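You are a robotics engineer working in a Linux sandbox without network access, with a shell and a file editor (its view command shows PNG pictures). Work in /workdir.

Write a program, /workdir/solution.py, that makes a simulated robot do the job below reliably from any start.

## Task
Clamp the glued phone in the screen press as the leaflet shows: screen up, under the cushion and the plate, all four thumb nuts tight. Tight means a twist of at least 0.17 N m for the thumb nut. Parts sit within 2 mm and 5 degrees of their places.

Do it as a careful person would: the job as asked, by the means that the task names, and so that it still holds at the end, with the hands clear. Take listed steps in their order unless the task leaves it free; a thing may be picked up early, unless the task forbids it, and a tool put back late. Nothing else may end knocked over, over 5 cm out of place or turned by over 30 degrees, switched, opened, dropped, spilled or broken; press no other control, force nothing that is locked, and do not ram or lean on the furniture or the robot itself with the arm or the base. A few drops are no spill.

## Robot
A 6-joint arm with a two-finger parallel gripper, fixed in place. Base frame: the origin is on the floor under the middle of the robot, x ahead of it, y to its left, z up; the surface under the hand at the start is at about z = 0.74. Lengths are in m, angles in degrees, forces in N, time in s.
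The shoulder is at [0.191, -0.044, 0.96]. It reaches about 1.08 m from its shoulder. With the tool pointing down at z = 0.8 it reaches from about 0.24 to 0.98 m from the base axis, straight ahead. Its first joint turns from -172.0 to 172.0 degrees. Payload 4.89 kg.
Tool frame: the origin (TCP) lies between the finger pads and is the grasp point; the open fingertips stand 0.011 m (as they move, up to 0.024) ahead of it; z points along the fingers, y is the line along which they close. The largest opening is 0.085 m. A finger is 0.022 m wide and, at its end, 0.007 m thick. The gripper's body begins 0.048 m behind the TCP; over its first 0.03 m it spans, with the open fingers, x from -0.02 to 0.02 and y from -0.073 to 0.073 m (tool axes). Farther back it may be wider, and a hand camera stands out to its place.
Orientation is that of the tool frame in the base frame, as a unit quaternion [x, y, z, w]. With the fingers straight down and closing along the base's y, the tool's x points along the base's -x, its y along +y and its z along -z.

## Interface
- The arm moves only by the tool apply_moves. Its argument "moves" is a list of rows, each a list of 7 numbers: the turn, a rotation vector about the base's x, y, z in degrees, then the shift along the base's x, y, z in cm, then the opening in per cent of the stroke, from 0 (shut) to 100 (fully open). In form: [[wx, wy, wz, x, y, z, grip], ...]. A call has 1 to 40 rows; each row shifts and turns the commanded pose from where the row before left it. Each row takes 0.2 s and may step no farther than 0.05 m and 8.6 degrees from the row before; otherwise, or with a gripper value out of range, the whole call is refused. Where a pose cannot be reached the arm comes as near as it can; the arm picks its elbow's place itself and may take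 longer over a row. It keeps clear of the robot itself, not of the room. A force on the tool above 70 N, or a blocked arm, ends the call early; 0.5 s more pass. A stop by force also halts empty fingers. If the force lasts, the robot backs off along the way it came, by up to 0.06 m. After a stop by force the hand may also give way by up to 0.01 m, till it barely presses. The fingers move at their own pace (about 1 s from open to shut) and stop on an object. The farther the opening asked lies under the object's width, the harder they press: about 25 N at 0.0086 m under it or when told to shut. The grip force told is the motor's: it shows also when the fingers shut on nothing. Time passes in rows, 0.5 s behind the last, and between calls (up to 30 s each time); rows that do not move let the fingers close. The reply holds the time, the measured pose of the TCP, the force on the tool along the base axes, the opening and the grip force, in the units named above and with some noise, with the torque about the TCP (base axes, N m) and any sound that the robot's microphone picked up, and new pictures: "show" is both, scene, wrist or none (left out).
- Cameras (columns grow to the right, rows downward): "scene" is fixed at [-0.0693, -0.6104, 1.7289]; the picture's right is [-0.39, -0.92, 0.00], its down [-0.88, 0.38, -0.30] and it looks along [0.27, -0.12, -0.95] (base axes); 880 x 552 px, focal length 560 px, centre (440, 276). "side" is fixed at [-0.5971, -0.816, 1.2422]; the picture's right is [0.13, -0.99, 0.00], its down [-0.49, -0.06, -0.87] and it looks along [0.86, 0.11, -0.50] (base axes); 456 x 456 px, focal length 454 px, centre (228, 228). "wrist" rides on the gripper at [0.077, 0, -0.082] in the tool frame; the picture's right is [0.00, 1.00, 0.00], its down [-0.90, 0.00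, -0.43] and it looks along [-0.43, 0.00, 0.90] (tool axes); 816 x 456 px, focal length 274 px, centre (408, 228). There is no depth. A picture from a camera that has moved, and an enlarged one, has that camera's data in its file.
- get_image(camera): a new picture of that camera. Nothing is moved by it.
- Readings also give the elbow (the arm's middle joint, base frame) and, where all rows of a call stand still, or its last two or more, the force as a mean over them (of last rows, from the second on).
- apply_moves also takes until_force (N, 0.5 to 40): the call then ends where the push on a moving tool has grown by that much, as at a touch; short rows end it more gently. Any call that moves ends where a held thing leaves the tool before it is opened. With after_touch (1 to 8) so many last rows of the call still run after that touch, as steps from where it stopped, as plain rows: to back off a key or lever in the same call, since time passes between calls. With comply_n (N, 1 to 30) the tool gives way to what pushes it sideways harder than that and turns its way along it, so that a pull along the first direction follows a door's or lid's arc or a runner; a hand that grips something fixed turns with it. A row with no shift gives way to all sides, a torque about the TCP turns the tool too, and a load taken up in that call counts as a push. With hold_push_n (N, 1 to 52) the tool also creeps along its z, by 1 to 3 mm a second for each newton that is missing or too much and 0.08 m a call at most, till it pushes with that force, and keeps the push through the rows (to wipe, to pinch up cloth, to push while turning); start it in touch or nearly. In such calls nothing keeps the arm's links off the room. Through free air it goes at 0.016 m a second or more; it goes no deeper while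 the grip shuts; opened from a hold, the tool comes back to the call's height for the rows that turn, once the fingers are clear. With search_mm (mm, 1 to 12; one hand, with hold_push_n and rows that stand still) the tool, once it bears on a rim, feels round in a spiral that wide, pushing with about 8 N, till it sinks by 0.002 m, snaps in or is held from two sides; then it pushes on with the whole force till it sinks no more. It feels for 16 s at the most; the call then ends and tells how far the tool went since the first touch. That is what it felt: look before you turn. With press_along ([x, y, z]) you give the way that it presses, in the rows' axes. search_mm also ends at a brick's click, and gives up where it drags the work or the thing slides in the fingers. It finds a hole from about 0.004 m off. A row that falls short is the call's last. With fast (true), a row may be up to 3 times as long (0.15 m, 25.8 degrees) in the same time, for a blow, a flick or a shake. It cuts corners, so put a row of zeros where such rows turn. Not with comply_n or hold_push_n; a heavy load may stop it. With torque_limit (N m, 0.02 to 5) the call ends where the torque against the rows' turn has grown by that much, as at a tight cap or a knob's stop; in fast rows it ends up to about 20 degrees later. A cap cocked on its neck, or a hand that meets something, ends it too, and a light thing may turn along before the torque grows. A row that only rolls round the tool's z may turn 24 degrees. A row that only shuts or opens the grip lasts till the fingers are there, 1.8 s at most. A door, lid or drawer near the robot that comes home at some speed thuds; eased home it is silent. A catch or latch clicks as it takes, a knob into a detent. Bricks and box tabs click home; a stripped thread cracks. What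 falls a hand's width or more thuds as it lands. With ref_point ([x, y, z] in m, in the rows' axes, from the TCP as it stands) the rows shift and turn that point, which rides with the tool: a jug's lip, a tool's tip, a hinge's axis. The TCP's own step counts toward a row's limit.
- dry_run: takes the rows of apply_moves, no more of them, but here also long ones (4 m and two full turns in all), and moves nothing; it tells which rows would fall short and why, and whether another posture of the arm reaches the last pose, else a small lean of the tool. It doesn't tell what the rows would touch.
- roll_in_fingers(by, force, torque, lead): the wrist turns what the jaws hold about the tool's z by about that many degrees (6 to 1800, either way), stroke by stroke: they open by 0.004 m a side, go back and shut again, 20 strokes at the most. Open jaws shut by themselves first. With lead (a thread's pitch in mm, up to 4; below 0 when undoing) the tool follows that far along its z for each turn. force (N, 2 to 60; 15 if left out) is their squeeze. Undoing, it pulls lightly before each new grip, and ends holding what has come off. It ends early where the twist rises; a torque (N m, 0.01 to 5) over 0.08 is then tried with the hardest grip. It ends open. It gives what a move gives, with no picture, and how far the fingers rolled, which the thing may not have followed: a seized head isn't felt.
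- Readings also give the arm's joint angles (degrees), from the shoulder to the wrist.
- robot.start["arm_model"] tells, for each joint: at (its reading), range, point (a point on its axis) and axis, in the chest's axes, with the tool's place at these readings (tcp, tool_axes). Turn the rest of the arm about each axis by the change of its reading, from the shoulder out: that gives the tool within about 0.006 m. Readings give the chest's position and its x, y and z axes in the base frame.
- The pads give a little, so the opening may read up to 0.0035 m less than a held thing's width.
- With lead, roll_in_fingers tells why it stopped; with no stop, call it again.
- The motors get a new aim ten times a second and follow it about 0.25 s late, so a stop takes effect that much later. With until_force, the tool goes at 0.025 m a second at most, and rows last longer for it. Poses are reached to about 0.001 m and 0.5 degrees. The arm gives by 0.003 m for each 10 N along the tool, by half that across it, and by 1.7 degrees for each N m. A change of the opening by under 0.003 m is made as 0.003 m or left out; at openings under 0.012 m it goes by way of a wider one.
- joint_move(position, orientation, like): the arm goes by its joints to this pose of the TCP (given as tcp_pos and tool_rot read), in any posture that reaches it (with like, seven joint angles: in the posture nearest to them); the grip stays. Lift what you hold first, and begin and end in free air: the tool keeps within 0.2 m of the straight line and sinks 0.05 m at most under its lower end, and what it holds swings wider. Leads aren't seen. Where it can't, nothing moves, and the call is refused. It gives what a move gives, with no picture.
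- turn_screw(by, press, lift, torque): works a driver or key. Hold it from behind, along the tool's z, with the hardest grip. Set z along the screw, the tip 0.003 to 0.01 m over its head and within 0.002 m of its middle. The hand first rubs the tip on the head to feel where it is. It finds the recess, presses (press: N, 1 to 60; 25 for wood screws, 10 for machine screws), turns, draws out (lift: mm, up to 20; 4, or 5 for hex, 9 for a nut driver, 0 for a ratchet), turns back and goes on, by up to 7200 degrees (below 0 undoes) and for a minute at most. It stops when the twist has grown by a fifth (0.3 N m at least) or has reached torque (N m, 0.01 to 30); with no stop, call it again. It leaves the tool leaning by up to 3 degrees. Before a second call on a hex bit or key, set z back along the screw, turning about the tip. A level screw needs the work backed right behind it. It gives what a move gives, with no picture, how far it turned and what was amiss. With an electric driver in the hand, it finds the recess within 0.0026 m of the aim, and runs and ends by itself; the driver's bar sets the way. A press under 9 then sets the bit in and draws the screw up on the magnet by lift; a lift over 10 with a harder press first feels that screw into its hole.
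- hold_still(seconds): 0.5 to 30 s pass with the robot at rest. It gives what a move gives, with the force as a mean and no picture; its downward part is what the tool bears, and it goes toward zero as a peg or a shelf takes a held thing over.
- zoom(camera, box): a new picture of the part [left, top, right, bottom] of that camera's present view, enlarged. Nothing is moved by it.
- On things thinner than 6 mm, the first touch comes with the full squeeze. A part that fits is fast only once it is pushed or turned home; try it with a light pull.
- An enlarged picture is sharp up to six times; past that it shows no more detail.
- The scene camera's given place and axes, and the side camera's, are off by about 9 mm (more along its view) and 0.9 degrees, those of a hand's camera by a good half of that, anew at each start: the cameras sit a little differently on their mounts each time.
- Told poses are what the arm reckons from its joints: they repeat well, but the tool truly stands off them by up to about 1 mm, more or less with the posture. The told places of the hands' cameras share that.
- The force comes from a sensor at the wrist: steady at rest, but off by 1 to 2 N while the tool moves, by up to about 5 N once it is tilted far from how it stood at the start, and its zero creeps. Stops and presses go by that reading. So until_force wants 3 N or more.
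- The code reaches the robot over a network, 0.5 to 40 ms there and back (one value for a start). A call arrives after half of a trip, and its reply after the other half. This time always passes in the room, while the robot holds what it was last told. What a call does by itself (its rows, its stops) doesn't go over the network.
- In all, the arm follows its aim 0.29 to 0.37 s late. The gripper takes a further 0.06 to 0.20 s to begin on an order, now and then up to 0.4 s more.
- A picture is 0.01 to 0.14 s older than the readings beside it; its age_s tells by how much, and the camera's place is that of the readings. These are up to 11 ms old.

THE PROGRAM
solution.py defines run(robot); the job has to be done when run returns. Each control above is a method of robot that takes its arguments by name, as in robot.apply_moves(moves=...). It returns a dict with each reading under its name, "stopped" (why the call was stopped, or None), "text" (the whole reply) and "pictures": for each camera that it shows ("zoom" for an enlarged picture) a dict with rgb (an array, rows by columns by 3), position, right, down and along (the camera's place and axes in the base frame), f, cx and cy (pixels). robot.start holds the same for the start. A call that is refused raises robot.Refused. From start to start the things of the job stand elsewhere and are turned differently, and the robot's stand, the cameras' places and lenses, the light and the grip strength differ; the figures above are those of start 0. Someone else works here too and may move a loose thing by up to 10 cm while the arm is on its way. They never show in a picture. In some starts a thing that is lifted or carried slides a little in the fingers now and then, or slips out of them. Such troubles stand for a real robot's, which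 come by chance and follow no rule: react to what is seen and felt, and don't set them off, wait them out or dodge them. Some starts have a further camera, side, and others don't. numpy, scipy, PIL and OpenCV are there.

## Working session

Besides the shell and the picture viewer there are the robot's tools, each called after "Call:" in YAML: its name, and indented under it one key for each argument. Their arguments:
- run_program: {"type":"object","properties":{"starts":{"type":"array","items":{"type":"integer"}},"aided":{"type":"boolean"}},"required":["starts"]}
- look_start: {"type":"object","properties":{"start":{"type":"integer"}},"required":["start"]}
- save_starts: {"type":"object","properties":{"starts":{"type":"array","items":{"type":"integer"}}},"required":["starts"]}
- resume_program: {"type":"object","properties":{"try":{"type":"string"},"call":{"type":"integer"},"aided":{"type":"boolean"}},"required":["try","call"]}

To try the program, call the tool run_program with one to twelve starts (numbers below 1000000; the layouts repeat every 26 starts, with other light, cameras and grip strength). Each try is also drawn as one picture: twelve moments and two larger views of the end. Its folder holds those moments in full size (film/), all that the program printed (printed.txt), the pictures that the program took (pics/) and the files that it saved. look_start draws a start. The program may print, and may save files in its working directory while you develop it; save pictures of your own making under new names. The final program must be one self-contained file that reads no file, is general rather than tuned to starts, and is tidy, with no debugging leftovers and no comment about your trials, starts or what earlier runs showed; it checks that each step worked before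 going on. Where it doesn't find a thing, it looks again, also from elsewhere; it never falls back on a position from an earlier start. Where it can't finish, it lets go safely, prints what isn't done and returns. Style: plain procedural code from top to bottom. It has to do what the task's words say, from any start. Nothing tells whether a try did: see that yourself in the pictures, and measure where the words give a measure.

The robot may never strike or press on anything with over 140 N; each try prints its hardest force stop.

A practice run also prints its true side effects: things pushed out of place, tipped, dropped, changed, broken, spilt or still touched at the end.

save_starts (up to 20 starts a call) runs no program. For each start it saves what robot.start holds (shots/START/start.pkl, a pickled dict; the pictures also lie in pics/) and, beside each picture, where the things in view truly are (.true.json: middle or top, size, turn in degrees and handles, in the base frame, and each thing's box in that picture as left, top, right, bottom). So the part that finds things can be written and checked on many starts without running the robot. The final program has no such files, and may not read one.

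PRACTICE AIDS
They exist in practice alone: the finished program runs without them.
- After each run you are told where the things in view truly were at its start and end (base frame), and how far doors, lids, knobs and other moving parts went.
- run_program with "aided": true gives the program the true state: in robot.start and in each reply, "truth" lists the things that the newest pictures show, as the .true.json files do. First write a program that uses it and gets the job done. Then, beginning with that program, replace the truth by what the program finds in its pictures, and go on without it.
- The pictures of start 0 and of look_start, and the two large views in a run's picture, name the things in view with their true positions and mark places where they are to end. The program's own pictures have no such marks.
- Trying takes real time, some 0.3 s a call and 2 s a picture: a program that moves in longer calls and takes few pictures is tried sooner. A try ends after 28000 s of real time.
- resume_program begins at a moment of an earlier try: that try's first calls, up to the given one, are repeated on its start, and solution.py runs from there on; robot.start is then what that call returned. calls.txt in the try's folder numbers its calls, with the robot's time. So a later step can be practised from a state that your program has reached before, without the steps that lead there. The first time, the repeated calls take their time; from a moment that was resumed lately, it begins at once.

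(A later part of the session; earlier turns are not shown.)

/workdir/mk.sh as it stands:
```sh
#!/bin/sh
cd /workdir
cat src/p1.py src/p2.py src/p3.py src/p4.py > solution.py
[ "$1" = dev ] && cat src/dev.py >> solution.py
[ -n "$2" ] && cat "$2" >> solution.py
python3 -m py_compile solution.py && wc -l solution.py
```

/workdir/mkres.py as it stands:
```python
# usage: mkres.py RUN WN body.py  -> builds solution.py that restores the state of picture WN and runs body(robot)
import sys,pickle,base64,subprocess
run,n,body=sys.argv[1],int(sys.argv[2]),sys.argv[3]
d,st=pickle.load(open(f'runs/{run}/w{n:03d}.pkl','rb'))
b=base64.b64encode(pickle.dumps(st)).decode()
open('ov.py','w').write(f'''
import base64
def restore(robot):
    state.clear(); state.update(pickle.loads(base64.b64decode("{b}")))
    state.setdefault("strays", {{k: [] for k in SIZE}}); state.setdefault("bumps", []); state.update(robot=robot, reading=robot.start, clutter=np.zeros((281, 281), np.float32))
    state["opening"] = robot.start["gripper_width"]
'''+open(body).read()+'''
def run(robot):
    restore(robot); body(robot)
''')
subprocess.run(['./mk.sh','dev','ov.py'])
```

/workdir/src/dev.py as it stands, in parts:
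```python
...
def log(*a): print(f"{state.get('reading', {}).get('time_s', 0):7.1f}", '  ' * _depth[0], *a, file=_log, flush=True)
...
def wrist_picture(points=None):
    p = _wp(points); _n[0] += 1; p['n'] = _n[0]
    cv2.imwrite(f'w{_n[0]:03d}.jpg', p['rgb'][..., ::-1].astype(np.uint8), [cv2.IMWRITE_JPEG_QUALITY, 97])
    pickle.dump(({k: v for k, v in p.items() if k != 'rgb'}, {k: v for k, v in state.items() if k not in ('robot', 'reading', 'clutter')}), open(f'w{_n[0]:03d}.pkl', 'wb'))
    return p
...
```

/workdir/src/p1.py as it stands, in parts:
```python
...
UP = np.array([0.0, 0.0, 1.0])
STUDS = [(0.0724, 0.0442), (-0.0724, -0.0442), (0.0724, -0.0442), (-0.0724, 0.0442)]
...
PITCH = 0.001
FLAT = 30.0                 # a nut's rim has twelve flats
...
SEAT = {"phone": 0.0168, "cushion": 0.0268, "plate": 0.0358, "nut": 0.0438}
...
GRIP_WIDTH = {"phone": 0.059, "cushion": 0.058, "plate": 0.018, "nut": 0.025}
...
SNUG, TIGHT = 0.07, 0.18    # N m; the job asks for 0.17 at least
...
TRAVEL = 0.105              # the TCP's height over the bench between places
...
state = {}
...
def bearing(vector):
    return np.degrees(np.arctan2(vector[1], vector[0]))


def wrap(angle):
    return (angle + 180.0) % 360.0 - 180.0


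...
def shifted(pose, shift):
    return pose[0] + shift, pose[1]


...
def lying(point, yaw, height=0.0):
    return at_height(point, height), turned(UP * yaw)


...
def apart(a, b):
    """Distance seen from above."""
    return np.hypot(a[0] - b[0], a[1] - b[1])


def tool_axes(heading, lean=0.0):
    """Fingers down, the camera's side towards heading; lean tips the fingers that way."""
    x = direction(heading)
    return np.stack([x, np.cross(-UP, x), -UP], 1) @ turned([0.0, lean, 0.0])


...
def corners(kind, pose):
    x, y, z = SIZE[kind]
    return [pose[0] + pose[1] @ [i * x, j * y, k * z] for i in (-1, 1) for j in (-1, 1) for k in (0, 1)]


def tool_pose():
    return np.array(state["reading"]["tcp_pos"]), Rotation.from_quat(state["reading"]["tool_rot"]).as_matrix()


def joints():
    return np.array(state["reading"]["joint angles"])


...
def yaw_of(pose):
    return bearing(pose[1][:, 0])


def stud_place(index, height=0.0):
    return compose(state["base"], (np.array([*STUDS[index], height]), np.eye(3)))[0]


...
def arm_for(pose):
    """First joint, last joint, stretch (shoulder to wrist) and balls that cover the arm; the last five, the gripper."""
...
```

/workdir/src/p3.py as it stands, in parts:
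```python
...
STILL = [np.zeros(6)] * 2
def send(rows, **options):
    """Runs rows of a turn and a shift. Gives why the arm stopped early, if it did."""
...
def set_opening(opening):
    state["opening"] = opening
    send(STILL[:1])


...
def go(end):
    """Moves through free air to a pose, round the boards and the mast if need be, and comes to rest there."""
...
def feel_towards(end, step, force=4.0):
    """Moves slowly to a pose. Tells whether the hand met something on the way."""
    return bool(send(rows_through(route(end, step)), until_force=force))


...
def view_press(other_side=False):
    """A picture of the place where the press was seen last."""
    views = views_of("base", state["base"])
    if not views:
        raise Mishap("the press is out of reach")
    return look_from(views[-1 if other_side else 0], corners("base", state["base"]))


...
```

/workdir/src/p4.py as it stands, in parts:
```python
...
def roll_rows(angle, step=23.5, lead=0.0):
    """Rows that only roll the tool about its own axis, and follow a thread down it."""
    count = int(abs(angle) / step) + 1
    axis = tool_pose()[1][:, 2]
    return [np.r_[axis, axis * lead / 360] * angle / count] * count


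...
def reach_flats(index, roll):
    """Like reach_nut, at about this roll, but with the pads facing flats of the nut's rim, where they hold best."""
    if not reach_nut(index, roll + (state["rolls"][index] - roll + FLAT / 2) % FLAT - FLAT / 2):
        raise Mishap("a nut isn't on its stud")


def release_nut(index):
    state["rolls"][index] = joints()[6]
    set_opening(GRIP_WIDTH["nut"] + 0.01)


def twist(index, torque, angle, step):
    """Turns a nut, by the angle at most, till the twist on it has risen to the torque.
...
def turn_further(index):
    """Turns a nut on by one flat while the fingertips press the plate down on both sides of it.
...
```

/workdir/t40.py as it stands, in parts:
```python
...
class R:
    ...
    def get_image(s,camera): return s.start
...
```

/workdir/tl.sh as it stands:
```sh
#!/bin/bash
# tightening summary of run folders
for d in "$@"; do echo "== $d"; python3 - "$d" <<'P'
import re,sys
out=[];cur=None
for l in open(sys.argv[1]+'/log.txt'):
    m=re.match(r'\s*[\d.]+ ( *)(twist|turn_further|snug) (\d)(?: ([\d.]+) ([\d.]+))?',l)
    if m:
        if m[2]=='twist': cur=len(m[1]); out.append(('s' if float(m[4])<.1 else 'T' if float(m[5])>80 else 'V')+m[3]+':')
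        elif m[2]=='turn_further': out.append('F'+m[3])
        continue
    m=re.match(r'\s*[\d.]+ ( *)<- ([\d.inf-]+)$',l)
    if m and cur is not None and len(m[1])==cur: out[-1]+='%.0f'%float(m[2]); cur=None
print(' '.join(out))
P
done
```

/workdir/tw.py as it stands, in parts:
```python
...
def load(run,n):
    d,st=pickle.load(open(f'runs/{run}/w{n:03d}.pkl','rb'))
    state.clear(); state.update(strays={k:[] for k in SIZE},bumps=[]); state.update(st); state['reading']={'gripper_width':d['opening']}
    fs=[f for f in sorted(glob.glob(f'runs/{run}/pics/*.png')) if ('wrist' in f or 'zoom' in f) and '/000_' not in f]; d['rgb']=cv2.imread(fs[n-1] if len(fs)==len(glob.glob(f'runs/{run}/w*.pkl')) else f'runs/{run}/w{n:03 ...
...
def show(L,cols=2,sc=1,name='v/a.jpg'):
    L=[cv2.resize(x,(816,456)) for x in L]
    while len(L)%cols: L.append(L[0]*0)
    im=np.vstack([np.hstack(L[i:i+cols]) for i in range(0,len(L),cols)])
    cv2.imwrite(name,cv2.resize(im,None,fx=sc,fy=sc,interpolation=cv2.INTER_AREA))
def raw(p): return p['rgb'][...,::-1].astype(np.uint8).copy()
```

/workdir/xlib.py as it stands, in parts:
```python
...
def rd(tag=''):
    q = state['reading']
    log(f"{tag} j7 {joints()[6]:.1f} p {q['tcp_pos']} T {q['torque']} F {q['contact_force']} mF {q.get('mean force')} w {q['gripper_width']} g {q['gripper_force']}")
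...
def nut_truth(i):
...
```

```bash
cd /workdir; grep -v -E "^ *[0-9.]* *(fit|sightings)" runs/034_start62/log.txt | grep -v -E " go |reach_nut|<- True|send 7" | sed 's/mF None//; s/ p \[[^]]*\]//' | cut -c1-200
```

```text
 1467.9  truth [-33.0, -174.0, -43.0, 179.0]
 1478.6  watch [-33.0, -174.0, -43.0, 179.0]
 1489.2  watch [-33.0, -174.0, -43.0, 179.0]
 1499.8  watch [-33.0, -174.0, -43.0, 179.0]
 1510.4  watch [-33.0, -174.0, -43.0, 179.0]
 1521.0  watch [-33.0, -174.0, -43.0, 179.0]
 1531.6  watch [-33.0, -174.0, -43.0, 179.0]
 1542.2  watch [-33.0, -174.0, -43.0, 179.0]
 1552.8  watch [-33.0, -174.0, -43.0, 179.0]
 1558.7  truth [-33.0, -174.0, -43.0, 179.0]
 1558.7  open j7 -55.0 T [-0.04, 0.05, 0.02] F [0.3, 0.3, 0.1]  w 0.0387 g 0.1
 1560.0  shut j7 -55.0 T [-0.02, 0.01, 0.05] F [-0.4, 0.9, 0.5] mF [0.13, 0.64, 0.78] w 0.025 g 21.8
 1560.9  roll 6 j7 -49.1 T [0.01, 0.06, 0.05] F [0.0, 0.1, 0.5]  w 0.025 g 21.3
 1561.7  roll 12 j7 -43.2 T [-0.01, 0.0, 0.06] F [1.6, 0.2, 0.4]  w 0.025 g 21.4
 1562.6  roll 18 j7 -37.1 T [-0.11, -0.06, 0.09] F [-1.4, 1.4, 2.1]  w 0.025 g 21.7
 1563.5  roll 24 j7 -31.1 T [-0.1, -0.04, 0.07] F [-1.7, 1.8, 4.2]  w 0.025 g 21.4
 1564.3  roll 30 j7 -25.2 T [-0.06, 0.03, 0.07] F [-0.6, 0.2, 0.0]  w 0.025 g 21.5
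 1565.2  roll 36 j7 -19.0 T [-0.07, 0.04, 0.06] F [-0.4, 0.4, 1.5]  w 0.025 g 22.0
 1566.1  roll 42 j7 -13.2 T [-0.09, 0.05, 0.08] F [-2.0, 1.1, 4.4]  w 0.025 g 22.4
 1567.0  roll 48 j7 -7.2 T [-0.14, 0.05, 0.04] F [0.9, 0.7, 0.2]  w 0.025 g 22.0
 1567.8  roll 54 j7 -1.2 T [-0.16, 0.12, 0.05] F [-0.7, 1.1, 2.0]  w 0.024 g 21.7
 1568.7  roll 60 j7 4.8 T [-0.13, 0.07, 0.05] F [-1.5, 1.3, 1.7]  w 0.024 g 21.7
 1570.0  truth [-33.0, 147.0, -43.0, -177.0]
 1575.6  watch [-32.0, 154.0, -43.0, -176.0]
 1581.2  watch [-32.0, 159.0, -43.0, -176.0]
 1588.8  truth [-32.0, 169.0, -43.0, -176.0]
 1588.8  open j7 -55.0 T [-0.08, -0.01, 0.02] F [0.0, 0.5, 0.4]  w 0.0384 g 0.1
 1590.1  shut j7 -55.0 T [-0.05, 0.04, 0.04] F [-1.2, 1.6, 1.3] mF [-0.52, 1.16, 1.17] w 0.0243 g 21.9
 1591.0  roll 6 j7 -49.3 T [-0.04, 0.07, 0.04] F [0.6, 0.6, 0.2]  w 0.0243 g 21.9
 1591.8  roll 12 j7 -43.2 T [-0.16, 0.04, 0.02] F [-1.3, 0.9, 2.0]  w 0.024 g 22.0
 1592.7  roll 18 j7 -37.4 T [-0.16, 0.1, 0.07] F [-1.5, 2.1, 1.9]  w 0.024 g 21.7
 1593.5  roll 24 j7 -31.6 T [-0.01, -0.05, 0.07] F [0.4, 0.4, 0.3]  w 0.0243 g 21.7
 1594.4  roll 30 j7 -25.3 T [-0.04, -0.03, 0.09] F [-0.4, 0.8, 0.2]  w 0.0243 g 22.1
 1595.3  roll 36 j7 -19.4 T [-0.02, 0.05, 0.08] F [-1.1, 1.5, 0.0]  w 0.0243 g 21.9
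 1596.2  roll 42 j7 -13.4 T [0.11, 0.09, 0.13] F [-2.6, 2.1, 0.2]  w 0.0243 g 21.7
 1597.0  roll 48 j7 -7.5 T [-0.1, 0.03, 0.13] F [2.1, 1.3, -1.5]  w 0.0243 g 22.2
 1597.9  roll 54 j7 -1.2 T [0.0, 0.01, 0.11] F [0.2, 0.5, 0.2]  w 0.025 g 21.9
 1598.8  roll 60 j7 4.6 T [-0.15, 0.04, 0.11] F [1.0, 0.5, -0.1]  w 0.025 g 21.8
 1600.0  truth [-32.0, 129.0, -43.0, -174.0]
 1605.6  watch [-32.0, 138.0, -43.0, -173.0]
 1611.2  watch [-32.0, 148.0, -43.0, -173.0]
 1618.8  truth [-32.0, 154.0, -43.0, -173.0]
 1618.8  open j7 -55.4 T [-0.03, 0.05, 0.03] F [0.4, 0.1, 0.4]  w 0.039 g 0.1
 1620.3  shut j7 -55.4 T [-0.04, 0.02, 0.06] F [0.9, 0.1, 0.2] mF [0.23, 0.44, 1.29] w 0.025 g 21.9
 1621.2  roll 6 j7 -49.8 T [-0.26, 0.02, 0.05] F [0.6, 0.7, 0.9]  w 0.025 g 21.8
 1622.0  roll 12 j7 -43.6 T [-0.13, 0.06, 0.07] F [0.4, 0.6, 0.1]  w 0.025 g 21.6
 1622.9  roll 18 j7 -37.5 T [-0.07, 0.05, 0.07] F [-0.3, 1.1, 1.7]  w 0.025 g 21.5
 1623.8  roll 24 j7 -31.5 T [-0.12, 0.05, 0.0] F [-0.3, 0.8, 1.8]  w 0.025 g 22.1
 1624.6  roll 30 j7 -25.7 T [0.04, 0.04, 0.05] F [-0.1, 0.7, 0.9]  w 0.024 g 22.2
 1625.5  roll 36 j7 -19.6 T [-0.02, 0.06, 0.06] F [0.3, 0.1, -0.3]  w 0.024 g 21.8
 1626.4  roll 42 j7 -13.8 T [-0.04, 0.15, 0.12] F [-1.2, 1.2, 2.8]  w 0.0243 g 22.2
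 1627.3  roll 48 j7 -8.0 T [-0.16, 0.13, 0.09] F [1.2, 0.3, 0.1]  w 0.0243 g 21.9
 1628.1  roll 54 j7 -1.9 T [-0.19, 0.12, 0.13] F [-1.3, 1.6, 0.1]  w 0.025 g 21.6
 1629.0  roll 60 j7 4.2 T [-0.11, 0.13, 0.08] F [-0.9, 1.6, 1.8]  w 0.025 g 21.5
 1630.3  truth [-32.0, 128.0, -43.0, -171.0]
 1635.9  watch [-32.0, 134.0, -43.0, -170.0]
 1641.5  watch [-32.0, 143.0, -43.0, -170.0]
 1649.0  truth [-31.0, 151.0, -43.0, -170.0]
 1649.0  open j7 -55.7 T [-0.11, 0.02, 0.02] F [0.1, 0.7, 0.1]  w 0.039 g 0.0
 1650.5  shut j7 -55.9 T [-0.1, 0.06, 0.05] F [-0.4, 1.4, 1.8] mF [0.2, 1.07, 0.85] w 0.025 g 21.5
 1651.4  roll 6 j7 -49.9 T [-0.09, 0.0, 0.1] F [2.5, 0.3, 0.5]  w 0.025 g 21.9
 1652.3  roll 12 j7 -44.1 T [-0.2, 0.07, 0.06] F [-1.5, 1.0, 3.5]  w 0.025 g 21.5
 1653.2  roll 18 j7 -37.9 T [-0.08, 0.05, 0.1] F [2.4, -0.5, -0.5]  w 0.025 g 22.0
 1654.0  roll 24 j7 -31.9 T [0.0, 0.05, 0.06] F [1.3, 0.0, 0.4]  w 0.025 g 22.4
 1654.9  roll 30 j7 -26.0 T [-0.09, -0.02, 0.05] F [0.3, 0.5, 0.1]  w 0.025 g 21.9
 1655.8  roll 36 j7 -19.9 T [-0.06, 0.04, -0.03] F [1.0, 0.0, -0.2]  w 0.0243 g 21.6
 1657.5  roll 42 j7 -13.9 T [-0.14, 0.07, 0.04] F [-1.5, -1.7, 0.0]  w 0.024 g 21.8
 1658.4  roll 48 j7 -8.0 T [0.01, 0.06, 0.14] F [-1.9, 0.5, 0.0]  w 0.0243 g 22.0
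 1659.4  roll 54 j7 -2.1 T [-0.09, 0.12, 0.15] F [0.3, 0.8, -0.1]  w 0.025 g 21.7
 1660.3  roll 60 j7 4.0 T [-0.04, 0.06, 0.1] F [-2.8, 1.3, 6.1]  w 0.025 g 21.4
 1662.5  truth [-32.0, 128.0, -43.0, -169.0]
 1668.1  watch [-32.0, 133.0, -43.0, -169.0]
 1673.7  watch [-32.0, 133.0, -43.0, -169.0]
 1686.9  watch [-32.0, 133.0, -43.0, -169.0]
 1697.5  watch [-32.0, 133.0, -43.0, -169.0]
 1708.1  watch [-32.0, 133.0, -43.0, -169.0]
 1718.7  watch [-32.0, 133.0, -43.0, -169.0]
```

```bash
cd /workdir && cat xlib.py > x9.py && cat >> x9.py <<'P'

def watch(n, dt):
    for k in range(n):
        state['reading'] = state['robot'].hold_still(seconds=dt); log('watch', nut_truth(0))
def strokes(index, count):
    corner = yaw_of(state["base"]) + bearing(np.sign(STUDS[index]))
    roll = arm_for((stud_place(index, TRAVEL), tool_axes(corner + FLAT / 2)))[1]
    reach_flats(index, (roll + 110) % 180 - 110)
    log('truth', nut_truth(0))
    p = wrist_picture(corners("nut", lying(state["studs"][index], 0, SEAT["nut"]))); log('pic', p['n'])
    start = tool_pose()
    for k in range(count):
        set_opening(GRIP_WIDTH["nut"] + 0.005)
        feel_towards(shifted(tool_pose(), -0.008 * UP), 0.001)
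        set_opening(0.0); rd('shut')
        send(STILL * 2 + roll_rows(FLAT, 5), hold_push_n=6); rd('turned')
        release_nut(index)
        go(start)
        log('truth', nut_truth(0))
def body(robot):
    state["opening"] = 0.035
    strokes(1, 8)
    watch(3, 8)
    for i in (3, 0, 2):
        strokes(i, 3)
    watch(3, 8)
    for i in range(4):
        twist(i, TIGHT, 2.3 * FLAT, 2); log('truth', nut_truth(0))
    watch(2, 8)
P
python3 mkres.py 028_start62 106 x9.py
```

```text
1744 solution.py
```

Call:
resume_program:
  try: "028_start62"
  call: 757
  aided: true

```text
start 62: the program ran to its end; ended at 1828 s after 216 calls; force stops 0; side effects: none; picture: runs/035_start62/film.png
truly, at the start (base frame, m): press base middle [0.818, -0.01, 0.767], turned -4.0 degrees; glued phone middle [0.539, -0.056, 0.745], turned -38.0 degrees; press cushion middle [0.876, -0.241, 0.744], turned 18.0 degrees; press plate middle [1.064, -0.018, 0.756], turned 19.0 degrees; thumb nut middle [0.792, -0.141, 0.747], turned -123.0 degrees; thumb nut middle [1.041, -0.178, 0.747], turned 170.0 degrees; thumb nut middle [0.87, -0.115, 0.747], turned -74.0 degrees; thumb nut middle [0.69, -0.075, 0.747], turned 101.0 degrees
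truly, at the end (base frame, m): press base middle [0.817, -0.009, 0.767], turned -4.0 degrees; glued phone middle [0.817, -0.009, 0.762], turned 175.0 degrees; press cushion middle [0.817, -0.009, 0.771], turned -5.0 degrees; press plate middle [0.817, -0.008, 0.792], turned 176.0 degrees; thumb nut middle [0.885, -0.058, 0.791], turned -42.0 degrees; thumb nut middle [0.742, -0.047, 0.791], turned -162.0 degrees; thumb nut middle [0.892, 0.029, 0.791], turned -78.0 degrees; thumb nut middle [0.748, 0.04, 0.791], turned 175.0 degrees
```

```bash
cd /workdir; grep -v -E "^ *[0-9.]* *(fit|sightings)" runs/035_start62/log.txt | grep -v -E " go |reach_nut|<- True|send " | sed 's/mF None//' | cut -c1-200
```

```text
 1473.3  truth [-33.0, -174.0, -43.0, 179.0]
 1473.3  pic 2
 1478.2  shut j7 -84.9 p [0.7417, -0.0473, 0.8073] T [-0.1, 0.01, -0.04] F [1.3, -0.6, 0.0] mF [0.65, -0.13, 0.8] w 0.025 g 21.5
 1481.0  turned j7 -55.0 p [0.7419, -0.0474, 0.8072] T [-0.11, 0.08, 0.1] F [-0.9, 0.8, 6.5]  w 0.025 g 21.2
 1485.7  truth [-25.0, 161.0, -39.0, -178.0]
 1490.3  shut j7 -84.9 p [0.7418, -0.0472, 0.8072] T [-0.07, 0.01, -0.02] F [0.6, 0.8, 1.1] mF [0.06, 0.6, 1.22] w 0.025 g 22.1
 1493.2  turned j7 -55.3 p [0.7417, -0.0477, 0.807] T [-0.07, 0.14, 0.11] F [-3.6, -1.0, 6.6]  w 0.0243 g 21.4
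 1497.9  truth [-23.0, 148.0, -38.0, -176.0]
 1502.5  shut j7 -84.8 p [0.7422, -0.0468, 0.8072] T [-0.05, 0.16, 0.02] F [0.0, 1.0, 0.2] mF [-0.27, 1.06, 1.18] w 0.0243 g 21.5
 1505.5  turned j7 -55.1 p [0.7426, -0.0471, 0.8071] T [0.07, 0.24, 0.12] F [0.2, 0.5, 4.5]  w 0.0243 g 21.5
 1510.3  truth [-19.0, 125.0, -37.0, -174.0]
 1514.9  shut j7 -85.3 p [0.7417, -0.0475, 0.8072] T [0.0, 0.05, 0.06] F [0.6, 0.6, 0.3] mF [-0.23, 0.84, 1.48] w 0.025 g 21.5
 1517.8  turned j7 -55.3 p [0.7419, -0.0476, 0.8071] T [-0.01, 0.11, 0.12] F [2.0, -0.1, 4.3]  w 0.025 g 21.9
 1522.5  truth [-16.0, 96.0, -35.0, -173.0]
 1527.2  shut j7 -84.7 p [0.7416, -0.047, 0.8071] T [-0.01, 0.03, 0.05] F [-0.2, 1.0, 1.7] mF [0.03, 0.65, 1.68] w 0.025 g 21.9
 1530.0  turned j7 -55.0 p [0.7415, -0.0475, 0.807] T [-0.06, 0.14, 0.06] F [-2.5, -0.9, 7.0]  w 0.025 g 21.8
 1534.9  truth [-13.0, 78.0, -34.0, -173.0]
 1539.6  shut j7 -85.3 p [0.7416, -0.0471, 0.8069] T [-0.03, 0.07, 0.01] F [-1.4, 1.1, 1.5] mF [-1.0, 0.86, 1.39] w 0.0243 g 21.5
 1542.5  turned j7 -55.6 p [0.7419, -0.0473, 0.8069] T [-0.12, 0.05, 0.11] F [-2.4, 1.6, 6.8]  w 0.025 g 21.8
 1547.3  truth [-10.0, 77.0, -33.0, -173.0]
 1552.0  shut j7 -85.0 p [0.7418, -0.0473, 0.8072] T [-0.06, 0.09, 0.07] F [-2.4, 1.3, 1.1] mF [-1.73, 1.14, 1.46] w 0.0243 g 21.8
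 1554.9  turned j7 -54.8 p [0.7418, -0.0477, 0.8071] T [-0.08, 0.21, 0.12] F [-3.9, -0.1, 6.9]  w 0.025 g 22.1
 1559.8  truth [-7.0, 78.0, -32.0, -172.0]
 1564.3  shut j7 -85.0 p [0.742, -0.0467, 0.8071] T [0.02, 0.06, 0.05] F [0.0, 0.4, 1.0] mF [-0.22, 0.53, 1.3] w 0.0243 g 21.4
 1567.2  turned j7 -55.1 p [0.7421, -0.0472, 0.8071] T [-0.12, 0.06, 0.1] F [-2.0, 1.1, 6.7]  w 0.025 g 21.7
 1572.0  truth [-4.0, 77.0, -31.0, -172.0]
 1580.6  watch [-4.0, 77.0, -31.0, -172.0]
 1589.2  watch [-4.0, 77.0, -31.0, -172.0]
 1597.8  watch [-4.0, 77.0, -31.0, -172.0]
 1606.0  truth [-4.0, 77.0, -31.0, -172.0]
 1606.0  pic 4
 1610.7  shut j7 15.8 p [0.7484, 0.0399, 0.8068] T [-0.08, 0.02, 0.04] F [0.2, -0.2, 1.4] mF [0.17, 0.18, 1.2] w 0.025 g 21.4
 1613.6  turned j7 45.9 p [0.7484, 0.0399, 0.8067] T [-0.15, 0.07, 0.04] F [-1.3, 1.0, 7.1]  w 0.025 g 21.6
 1618.4  truth [5.0, 87.0, -27.0, 160.0]
 1623.1  shut j7 15.6 p [0.7483, 0.0398, 0.8071] T [-0.17, 0.0, 0.02] F [0.1, 0.7, 1.4] mF [0.01, 0.75, 1.03] w 0.025 g 22.2
 1625.9  turned j7 45.3 p [0.7483, 0.0398, 0.807] T [-0.12, 0.09, 0.04] F [-0.9, 0.7, 6.8]  w 0.025 g 21.8
 1630.6  truth [13.0, 98.0, -21.0, 133.0]
 1634.9  shut j7 15.8 p [0.7489, 0.0397, 0.807] T [-0.12, 0.09, 0.01] F [-0.8, -1.6, 0.8] mF [-0.32, -0.77, 0.69] w 0.025 g 21.6
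 1637.8  turned j7 45.7 p [0.7488, 0.0395, 0.8069] T [-0.13, 0.08, 0.07] F [-2.3, -1.3, 6.4]  w 0.0243 g 22.4
 1642.5  truth [18.0, 104.0, -18.0, 108.0]
 1650.7  truth [18.0, 110.0, -15.0, 109.0]
 1650.7  pic 6
 1655.7  shut j7 -76.5 p [0.8917, 0.0289, 0.8069] T [0.0, 0.12, 0.01] F [-2.4, 0.9, 1.3] mF [-1.05, 0.82, 0.97] w 0.0243 g 21.7
 1658.5  turned j7 -47.0 p [0.8915, 0.0287, 0.8068] T [-0.12, 0.14, 0.07] F [-5.0, 2.0, 6.1]  w 0.0243 g 21.9
 1663.2  truth [-7.0, 116.0, -13.0, 109.0]
 1668.0  shut j7 -76.6 p [0.8923, 0.0292, 0.8068] T [-0.08, 0.13, 0.01] F [-2.9, 1.6, 1.6] mF [-2.68, 1.17, 1.5] w 0.024 g 21.5
 1670.9  turned j7 -46.5 p [0.8925, 0.0293, 0.8066] T [-0.01, 0.1, 0.06] F [-4.1, 1.4, 5.4]  w 0.024 g 21.5
 1675.8  truth [-37.0, 126.0, -9.0, 112.0]
 1680.7  shut j7 -76.9 p [0.8919, 0.0287, 0.8068] T [-0.12, 0.02, 0.04] F [-2.6, 1.7, 1.3] mF [-1.38, 1.13, 0.8] w 0.024 g 21.8
 1683.6  turned j7 -46.7 p [0.8919, 0.0288, 0.8067] T [-0.08, 0.16, 0.05] F [-4.7, 1.8, 6.3]  w 0.024 g 21.8
 1688.4  truth [-65.0, 145.0, -8.0, 118.0]
 1696.8  truth [-65.0, 174.0, -10.0, 133.0]
 1696.8  pic 8
 1701.4  shut j7 19.5 p [0.8853, -0.0589, 0.807] T [-0.1, 0.04, 0.05] F [-0.3, -0.1, 2.1] mF [-0.02, 0.11, 1.52] w 0.0243 g 21.8
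 1704.3  turned j7 49.2 p [0.8853, -0.0592, 0.8069] T [-0.05, 0.14, 0.04] F [-0.9, 0.2, 6.3]  w 0.0243 g 21.6
 1709.2  truth [-75.0, -165.0, -42.0, 142.0]
 1714.8  shut j7 19.4 p [0.8854, -0.0588, 0.807] T [-0.1, 0.1, 0.03] F [-1.6, -1.8, 3.3] mF [-0.26, -0.61, 2.0] w 0.0243 g 21.8
 1717.7  turned j7 49.1 p [0.885, -0.0585, 0.8069] T [-0.01, 0.05, 0.27] F [-5.0, -1.5, 6.8]  w 0.0243 g 21.5
 1722.5  truth [-79.0, -155.0, -43.0, 148.0]
 1727.5  shut j7 19.4 p [0.8848, -0.0584, 0.807] T [-0.01, 0.08, 0.05] F [0.8, 0.1, 1.0] mF [0.37, 0.34, 0.88] w 0.0243 g 22.0
 1730.3  turned j7 48.8 p [0.8852, -0.059, 0.8071] T [-0.11, 0.08, 0.31] F [1.5, 0.0, 5.9]  w 0.0243 g 21.5
 1735.0  truth [-81.0, -145.0, -43.0, 149.0]
 1743.6  watch [-81.0, -143.0, -43.0, 152.0]
 1752.2  watch [-80.0, -142.0, -42.0, 157.0]
 1760.8  watch [-80.0, -142.0, -42.0, 157.0]
 1760.8  twist 0 0.18 69 2
 1772.6  <- 18.4
 1772.6  truth [-80.0, -141.0, -42.0, 159.0]
 1772.6  twist 1 0.18 69 2
 1789.8  <- inf
 1789.8  truth [-79.0, 169.0, -42.0, 167.0]
 1789.8  twist 2 0.18 69 2
 1800.6  <- 0
 1800.6  truth [-79.0, -165.0, -42.0, 175.0]
 1800.6  twist 3 0.18 69 2
 1810.8  <- 0.8
 1810.8  truth [-78.0, -162.0, -42.0, 175.0]
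 1819.4  watch [-78.0, -162.0, -42.0, 175.0]
 1828.0  watch [-78.0, -162.0, -42.0, 175.0]
```

```bash
cd /workdir; ./tl.sh runs/017_* runs/028_* runs/026* 2>/dev/null | paste - - | sed 's/F0 F1 F2 F3/FF/g; s/== runs.//' | cut -c1-260; python3 - <<'P'
exec(open('/workdir/tw.py').read())
L=[raw(load('035_start62',n)) for n in (2,4,6,8)]
show(L)
P
```

```text
017_start13	s0:287 s1:126 s2:244 s3:257 T0:2 T1:inf T2:31 T3:16 T0:2 T1:49 T2:2 T3:4 FF FF V0:18 V1:0 V2:14 V3:0 F0 F2 V0:1 V1:0 V2:1 V3:0
017_start14	
017_start16	
017_start17	s0:290 s1:173 s2:199 s3:277 T0:1 T1:54 T2:64 T3:10 T0:30 T1:42 T2:2 T3:10 FF FF V0:18 V1:7 V2:1 V3:1 F0 V0:1 V1:1 V2:1 V3:2
017_start19	s0:289 s1:212 s2:247 s3:284 T0:15 T1:45 T2:30 T3:6 T0:7 T1:4 T2:8 T3:8 FF FF V0:13 V1:4 V2:2 V3:1 F0 V0:0 V1:1 V2:1 V3:1
017_start20	
017_start22	s0:269 s1:104 s2:226 s3:250 T0:1 T1:inf T2:39 T3:20 T0:1 T1:62 T2:3 T3:2 FF FF V0:0 V1:14 V2:0 V3:1 F1 V0:0 V1:1 V2:0 V3:1
017_start23	s0:275 s1:155 s2:221 s3:244 T0:1 T1:inf T2:66 T3:11 T0:26 T1:25 T2:2 T3:9 FF FF V0:0 V1:1 V2:0 V3:0
017_start3	s0:283 s1:197 s2:213 s3:258 T0:2 T1:67 T2:40 T3:17 T0:4 T1:15 T2:2 T3:1 FF FF V0:0 V1:0 V2:0 V3:0
017_start5	
017_start7	
017_start9	s0:inf s0:17 s1:116 s2:208 s3:257 T0:1 T1:inf T2:21 T3:30 T0:0 T1:44 T2:12 T3:4 FF FF V0:0 V1:18 V2:0 V3:1 F1 V0:0 V1:0 V2:0 V3:0
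028_start52	
028_start53	s0:279 s1:188 s2:231 s3:235 T0:2 T1:66 T2:inf T3:3 T0:6 T1:15 T2:4 T3:3 FF FF V0:6 V1:14 V2:13 V3:0 F1 F2 V0:0 V1:1 V2:0 V3:0
028_start56	s0:261 s1:167 s2:183 s3:252 T0:2 T1:22 T2:75 T3:3 T0:10 T1:58 T2:5 T3:1 FF FF V0:7 V1:10 V2:14 V3:0 F1 F2 V0:0 V1:0 V2:0 V3:22 F3 V0:0 V1:0 V2:1 V3:1
028_start57	s0:286 s1:85 s2:167 s3:290 T0:2 T1:inf T2:67 T3:10 T0:25 T1:inf T2:12 T3:2 FF FF V0:1 V1:1 V2:1 V3:1
028_start59	s0:278 s1:209 s2:224 s3:254 T0:2 T1:49 T2:33 T3:8 T0:1 T1:12 T2:4 T3:11 FF FF V0:5 V1:1 V2:1 V3:-0
028_start62	s0:inf s0:19 s1:17 s2:135 s3:290 T0:2 T1:inf T2:inf T3:4 T0:2 T1:inf T2:27 T3:47 FF FF V0:inf V1:52 V2:57 V3:inf FF V0:18 V1:60 V2:31 V3:20 FF V0:inf V1:inf V2:29 V3:28 FF V0:16 V1:inf V2:33 V3:24
028_start63	s0:inf s0:1 s1:163 s2:200 s3:260 T0:1 T1:85 T2:inf T3:8 T0:4 T1:24 T2:29 T3:2 FF FF V0:11 V1:19 V2:1 V3:inf F0 F1 F3 V0:1 V1:26 V2:20 V3:12 F1 F2 F3 V0:21 V1:21 V2:1 V3:0 F0 F1 V0:1 V1:6 V2:0 V3:2
028_start66	s0:280 s1:152 s2:227 s3:253 T0:1 T1:inf T2:37 T3:27 T0:1 T1:12 T2:24 T3:2 FF FF V0:0 V1:7 V2:1 V3:0
028_start68	s0:290 s1:173 s2:229 s3:240 T0:11 T1:79 T2:inf T3:25 T0:41 T1:10 T2:6 T3:4 FF FF V0:1 V1:10 V2:5 V3:0 F1 V0:0 V1:0 V2:1 V3:0
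028_start72	s0:284 s1:162 s2:179 s3:267 T0:11 T1:inf T2:85 T3:8 T0:6 T1:24 T2:5 T3:9 FF FF V0:1 V1:0 V2:0 V3:0
028_start73	s0:278 s1:100 s2:179 s3:248 T0:2 T1:inf T2:inf T3:7 T0:1 T1:71 T2:4 T3:4 FF FF V0:1 V1:1 V2:0 V3:6
028_start77	s0:281 s1:215 s2:221 s3:274 T0:6 T1:40 T2:35 T3:9 T0:1 T1:11 T2:5 T3:3 FF FF V0:0 V1:0 V2:0 V3:0
026_start0	
026_start1	
026_start50	
```

View /workdir/v/a.jpg

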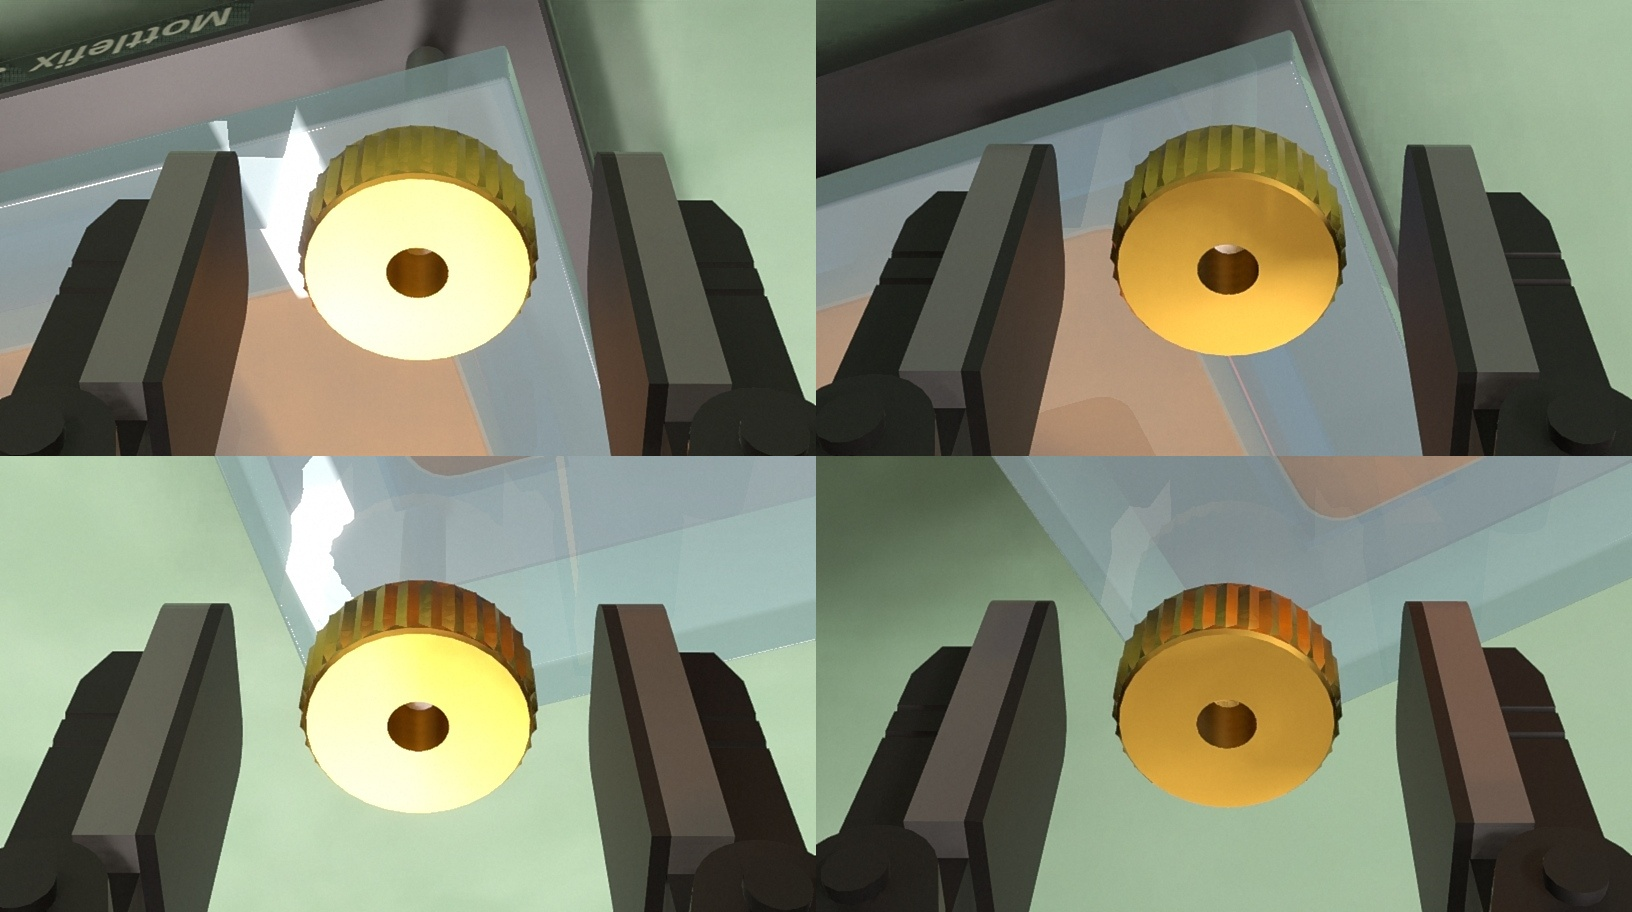

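```bash
cd /workdir && grep -n -E " 67[6-9]\.[0-9] s" runs/028_start62/calls.txt; awk '/snug 0/{exit} /fit w/{l=$0} END{print l}' runs/028_start62/log.txt
cat > xlib2.py <<'P'

_last = [None] * 4
def ty(fresh=False):
    t = (state['robot'].get_image(camera='wrist') if fresh else state['reading']).get('truth')
    items = t if isinstance(t, list) else t.get('things', t)
    for it in items:
        if 'nut' in it['name']:
            for k in range(4):
                if state['studs'][k] is not None and apart(it['centre'], state['studs'][k]) < .02:
                    v = -it['yaw']
                    _last[k] = v if _last[k] is None else _last[k] + wrap(v - _last[k])
    return '[' + ' '.join('   .' if v is None else f'{v:5.0f}' for v in _last) + ']'
def sample(n):
    A = []
    for k in range(n):
        send(STILL[:1]); q = state['reading']; A.append(q['torque'] + q['contact_force'])
    A = np.array(A); return A[:, 2].mean(), A[:, 2].std(), np.linalg.norm(A[:, 3:].std(0)), A[:, 3:].mean(0)
def rep(tag, n=3, zero=0):
    m, s, f, F = sample(n)
    log(f"{tag:10s} {ty()} T {m - zero:.3f} sd {s:.3f} Fsd {f:.2f} F {np.round(F, 1)} w {state['reading']['gripper_width']} yaw {-yaw_of(tool_pose()):.0f}")
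    return m
def watch(n, dt):
    for k in range(n):
        state['reading'] = state['robot'].hold_still(seconds=dt); log('watch     ', ty())
P
cat xlib2.py > x10.py && cat >> x10.py <<'P'
def stroke(i, angle, tag):
    reach_flats(i, np.clip(joints()[6], -140, 140 - angle))
    z = rep(f'{tag} n{i} open', 2)
    set_opening(0.0); rep('  shut', 2, z)
    send(roll_rows(angle, 6 if angle < 70 else 12, PITCH)); rep('  turned', 4, z)
    release_nut(i)
def body(robot):
    ty(True); log(str(state['reading'].get('truth'))[:300])
    for r, a in enumerate((180, 30, 30, 30, 30, 30, 30)):
        for i in range(4):
            stroke(i, a, f'r{r}')
    view_press(); log(ty()); watch(3, 8)
P
```

```text
324:324 676.7 s apply_moves
325:325 677.8 s apply_moves
326:326 678.9 s apply_moves
  597.0      fit w57 e20 s0.0003 share 0.75 d [-1.8  1.7 -0. ] [-0. -0. -0.] (0.7502,0.0388,0.7395 y-0.0 t0.0)
```

```bash
cd /workdir && awk '/snug 0/{f=1} f&&/fit w/{print; exit}' runs/028_start62/log.txt; python3 mkres.py 028_start62 58 x10.py
```

```text
  687.8        fit w58 e72 s0.0003 share 1.00 d [-0.2 -0.6  0. ] [ 0.  0. -0.] (0.8934,0.0280,0.7837 y-0.0 t0.0)
1714 solution.py
```

Call:
resume_program:
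  try: "028_start62"
  call: 325
  aided: true

```text
start 62: the program ran to its end; ended at 1237 s after 455 calls; force stops 0; side effects: none; picture: runs/036_start62/film.png
truly, at the start (base frame, m): press base middle [0.818, -0.01, 0.767], turned -4.0 degrees; glued phone middle [0.539, -0.056, 0.745], turned -38.0 degrees; press cushion middle [0.876, -0.241, 0.744], turned 18.0 degrees; press plate middle [1.064, -0.018, 0.756], turned 19.0 degrees; thumb nut middle [0.792, -0.141, 0.747], turned -123.0 degrees; thumb nut middle [1.041, -0.178, 0.747], turned 170.0 degrees; thumb nut middle [0.87, -0.115, 0.747], turned -74.0 degrees; thumb nut middle [0.69, -0.075, 0.747], turned 101.0 degrees
truly, at the end (base frame, m): press base middle [0.818, -0.01, 0.767], turned -4.0 degrees; glued phone middle [0.818, -0.01, 0.762], turned 175.0 degrees; press cushion middle [0.819, -0.01, 0.771], turned -4.0 degrees; press plate middle [0.818, -0.01, 0.792], turned 176.0 degrees; thumb nut middle [0.887, -0.059, 0.791], turned -14.0 degrees; thumb nut middle [0.743, -0.048, 0.791], turned 137.0 degrees; thumb nut middle [0.894, 0.028, 0.791], turned 112.0 degrees; thumb nut middle [0.75, 0.039, 0.791], turned -129.0 degrees; leaflet middle [0.859, -0.444, 0.873], turned 175.0 degrees
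```

```bash
cd /workdir; cat > lg.sh <<'P'
#!/bin/bash
grep -v -E "^ *[0-9.]* *(fit|sightings)" runs/$1/log.txt | grep -v -E " go |reach_nut|<- True|send " | cut -c1-${2:-160}
P
chmod +x lg.sh; ./lg.sh 036_start62 | grep -v " open"
```

```text
  677.8  [{'name': 'press base', 'centre': [0.818, -0.01, 0.767], 'size': [0.18, 0.112, 0.053], 'yaw': -4.0, 'tilt': 0, 'foot_top_z': [0.74, 0.793]}, {'name': '
  693.6    shut     [  -28   -29    89  -155] T -0.005 sd 0.005 Fsd 0.12 F [0.6 0.4 0.4] w 0.024 yaw 137
  701.0    turned   [ -207   -29    89  -155] T -0.028 sd 0.016 Fsd 1.31 F [-3.2 -1.6  0.9] w 0.024 yaw -42
  717.6    shut     [ -207   -29    89  -155] T 0.000 sd 0.000 Fsd 0.12 F [0.6 0.2 0.2] w 0.025 yaw 145
  725.0    turned   [ -207  -208    89  -155] T 0.000 sd 0.007 Fsd 0.15 F [-0.4 -2.9  0.1] w 0.025 yaw -34
  741.4    shut     [ -207  -208    89  -155] T 0.005 sd 0.005 Fsd 0.12 F [0.8 0.1 0.4] w 0.025 yaw 143
  748.7    turned   [ -207  -208   -91  -155] T 0.022 sd 0.008 Fsd 0.38 F [1.6 2.6 0.2] w 0.025 yaw -37
  765.1    shut     [ -207  -208   -91  -155] T 0.005 sd 0.005 Fsd 0.09 F [-0.   0.8  0.4] w 0.025 yaw 138
  772.5    turned   [ -207  -208   -91  -333] T 0.015 sd 0.005 Fsd 0.24 F [-4.8 -1.   0.6] w 0.025 yaw -41
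  786.3    shut     [ -207  -208   -91  -333] T 0.005 sd 0.000 Fsd 0.15 F [0.2 0.3 0.4] w 0.024 yaw -73
  791.7    turned   [ -177  -208   -91  -333] T -0.018 sd 0.004 Fsd 0.22 F [0.1 0.6 0.2] w 0.024 yaw -43
  805.1    shut     [ -177  -208   -91  -333] T 0.035 sd 0.010 Fsd 0.12 F [-2.8  1.9  0.8] w 0.025 yaw -64
  810.6    turned   [ -177  -178   -91  -333] T 0.052 sd 0.004 Fsd 0.15 F [-2.4  1.9  0.7] w 0.025 yaw -34
  823.1    shut     [ -177  -178   -91  -333] T 0.010 sd 0.005 Fsd 0.25 F [0.6 0.6 0.4] w 0.025 yaw -67
  828.5    turned   [ -177  -178   -61  -333] T 0.012 sd 0.008 Fsd 0.13 F [0.4 0.2 0.4] w 0.025 yaw -37
  841.2    shut     [ -177  -178   -61  -333] T 0.010 sd 0.000 Fsd 0.23 F [-3.2  1.   0.7] w 0.025 yaw -72
  846.6    turned   [ -177  -178   -61  -303] T 0.018 sd 0.004 Fsd 0.11 F [-2.8  1.5  0.7] w 0.025 yaw -42
  859.1    shut     [ -177  -178   -61  -303] T 0.000 sd 0.005 Fsd 0.19 F [ 1.  -1.3  1.2] w 0.024 yaw -72
  864.5    turned   [ -147  -178   -61  -303] T 0.030 sd 0.005 Fsd 0.19 F [ 3.5 -1.2  0.2] w 0.024 yaw -42
  877.0    shut     [ -147  -178   -61  -303] T -0.005 sd 0.000 Fsd 0.17 F [-2.6  1.4  0.6] w 0.025 yaw -64
  882.4    turned   [ -147  -148   -61  -303] T 0.015 sd 0.007 Fsd 0.18 F [-2.5  1.7  0.8] w 0.025 yaw -34
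  895.1    shut     [ -147  -148   -61  -303] T -0.005 sd 0.005 Fsd 0.22 F [-1.8  0.8  0.2] w 0.025 yaw -67
  900.4    turned   [ -147  -148   -31  -303] T -0.005 sd 0.009 Fsd 0.18 F [0.1 0.3 0.3] w 0.025 yaw -37
  913.0    shut     [ -147  -148   -31  -303] T 0.010 sd 0.005 Fsd 0.22 F [-2.7  0.8  0.9] w 0.025 yaw -72
  918.3    turned   [ -147  -148   -31  -273] T -0.020 sd 0.011 Fsd 0.41 F [ 0.  -0.2  0.1] w 0.025 yaw -42
  930.9    shut     [ -147  -148   -31  -273] T 0.000 sd 0.005 Fsd 0.14 F [-2.8  0.7  1.3] w 0.024 yaw -72
  936.2    turned   [ -120  -148   -31  -273] T 0.040 sd 0.015 Fsd 0.39 F [-2.8  2.4  0.6] w 0.0243 yaw -43
  948.8    shut     [ -120  -148   -31  -273] T 0.050 sd 0.015 Fsd 0.12 F [-3.4  1.6  1.4] w 0.025 yaw -64
  954.2    turned   [ -120  -143   -31  -273] T 0.050 sd 0.011 Fsd 0.45 F [-0.1 -0.2  1.2] w 0.0243 yaw -34
  967.0    shut     [ -120  -143   -31  -273] T 0.000 sd 0.000 Fsd 0.17 F [0.4 0.6 0.4] w 0.025 yaw -67
  972.4    turned   [ -120  -143     0  -273] T 0.012 sd 0.008 Fsd 0.40 F [ 3.1 -0.8  0.8] w 0.025 yaw -37
  985.3    shut     [ -120  -143     0  -273] T 0.000 sd 0.000 Fsd 0.18 F [-2.4  1.   0.6] w 0.025 yaw -72
  990.7    turned   [ -120  -143     0  -243] T 0.025 sd 0.005 Fsd 0.53 F [-0.1  0.4  0.6] w 0.025 yaw -42
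 1003.1    shut     [ -120  -143     0  -243] T 0.025 sd 0.010 Fsd 0.07 F [-0.6  0.2  0.5] w 0.0243 yaw -73
 1008.4    turned   [ -117  -143     0  -243] T -0.023 sd 0.023 Fsd 0.63 F [0.2 0.  0.9] w 0.024 yaw -42
 1020.8    shut     [ -117  -143     0  -243] T 0.075 sd 0.015 Fsd 0.80 F [-3.3  1.5  0.8] w 0.0243 yaw -65
 1026.1    turned   [ -117  -141     0  -243] T 0.033 sd 0.016 Fsd 0.72 F [-2.3  2.3  0.4] w 0.024 yaw -35
 1038.5    shut     [ -117  -141     0  -243] T 0.030 sd 0.005 Fsd 0.21 F [ 0.1 -0.8  1.5] w 0.025 yaw -67
 1043.8    turned   [ -117  -141    11  -243] T -0.028 sd 0.018 Fsd 0.88 F [0. 0. 1.] w 0.0243 yaw -36
 1056.4    shut     [ -117  -141    11  -243] T 0.040 sd 0.015 Fsd 0.16 F [-3.4  0.9  0.4] w 0.0243 yaw -73
 1061.7    turned   [ -117  -141    11  -239] T 0.018 sd 0.008 Fsd 0.85 F [ 0.1 -0.   0.5] w 0.0243 yaw -43
 1074.1    shut     [ -117  -141    11  -239] T 0.000 sd 0.005 Fsd 0.62 F [-3.8  0.6  0.8] w 0.024 yaw -73
 1079.4    turned   [ -114  -141    11  -239] T -0.035 sd 0.007 Fsd 0.42 F [-0.4  0.4  0.2] w 0.0243 yaw -43
 1091.8    shut     [ -114  -141    11  -239] T 0.045 sd 0.015 Fsd 0.84 F [-0.6  0.6  1.1] w 0.024 yaw -65
 1097.1    turned   [ -114  -138    11  -239] T -0.025 sd 0.021 Fsd 0.29 F [0.2 0.  0.2] w 0.0243 yaw -35
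 1109.5    shut     [ -114  -138    11  -239] T -0.035 sd 0.005 Fsd 0.76 F [-0.6  0.7  1.4] w 0.0243 yaw -66
 1114.8    turned   [ -114  -138    13  -239] T -0.065 sd 0.009 Fsd 0.71 F [-0.5  0.5  0.9] w 0.0243 yaw -36
 1127.4    shut     [ -114  -138    13  -239] T 0.020 sd 0.015 Fsd 0.81 F [-4.2  0.9  1.8] w 0.0243 yaw -73
 1132.7    turned   [ -114  -138    13  -232] T -0.005 sd 0.021 Fsd 0.60 F [-0.2 -0.2  0.6] w 0.0243 yaw -43
 1145.0    shut     [ -114  -138    13  -232] T -0.020 sd 0.005 Fsd 1.35 F [-2.3  1.   0.8] w 0.0243 yaw -73
 1150.4    turned   [ -112  -138    13  -232] T -0.015 sd 0.007 Fsd 0.52 F [ 1.  -0.4  0.5] w 0.025 yaw -42
 1162.8    shut     [ -112  -138    13  -232] T 0.000 sd 0.010 Fsd 1.00 F [-1.5  0.9  1.1] w 0.0243 yaw -65
 1168.1    turned   [ -112  -137    13  -232] T -0.057 sd 0.015 Fsd 0.63 F [-0.1  0.2  0.4] w 0.0243 yaw -35
 1180.9    shut     [ -112  -137    13  -232] T -0.030 sd 0.005 Fsd 0.39 F [-3.4  1.1  0.4] w 0.0243 yaw -66
 1186.2    turned   [ -112  -137    14  -232] T -0.040 sd 0.009 Fsd 0.95 F [0.3 0.4 0.2] w 0.0243 yaw -36
 1198.8    shut     [ -112  -137    14  -232] T -0.055 sd 0.005 Fsd 0.20 F [-1.8  0.7  0.4] w 0.0243 yaw -72
 1204.2    turned   [ -112  -137    14  -231] T -0.022 sd 0.008 Fsd 0.75 F [-0.5  1.   0.8] w 0.025 yaw -42
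 1210.9  [ -112  -137    14  -231]
 1219.5  watch      [ -112  -137    14  -231]
 1228.0  watch      [ -112  -137    14  -231]
 1236.6  watch      [ -112  -137    14  -231]
```

```bash
cd /workdir
cat xlib2.py > x11.py && cat >> x11.py <<'P'
def steps(i, n, step, tag):
    reach_flats(i, np.clip(joints()[6], -140, 100))
    z = sample(2)[0]; before = ty()
    set_opening(0.0); out = [sample(1)[0] - z]
    for k in range(n):
        send(roll_rows(step, lead=PITCH)); out.append(state['reading']['torque'][2] - z)
        if out[-1] < max(out) - 0.06: break
    m, s, f, F = sample(3)
    log(tag, i, before, '->', ty(), ' '.join(f'{100*v:.0f}' for v in out), f'| {100*(m-z):.0f} Fsd {f:.2f} misalign {wrap(12*(-yaw_of(tool_pose())-_last[i]))/12:.0f}')
    return out
def body(robot):
    ty(True)
    for i in range(4):
        log('r0', i, twist(i, SNUG, 225, 12), ty())
    todo = [0, 1, 2, 3]
    for r in range(7):
        for i in todo[:]:
            t = twist(i, SNUG, 15, 3); log('r', r, i, t, ty())
            if t < np.inf: todo.remove(i)
    for r in range(2):
        for i in range(4):
            j = None
            steps(i, 12, 1.5, 'steps'); 
            mis = wrap(12*(-yaw_of(tool_pose())-_last[i]))/12
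            release_nut(i)
    for i in range(4):
        turn_further(i); log('F', i, ty())
    for i in range(4):
        steps(i, 20, 1.5, 'steps'); release_nut(i)
    view_press(); log(ty()); watch(2, 8)
P
python3 mkres.py 028_start62 58 x11.py
```

```text
1732 solution.py
```

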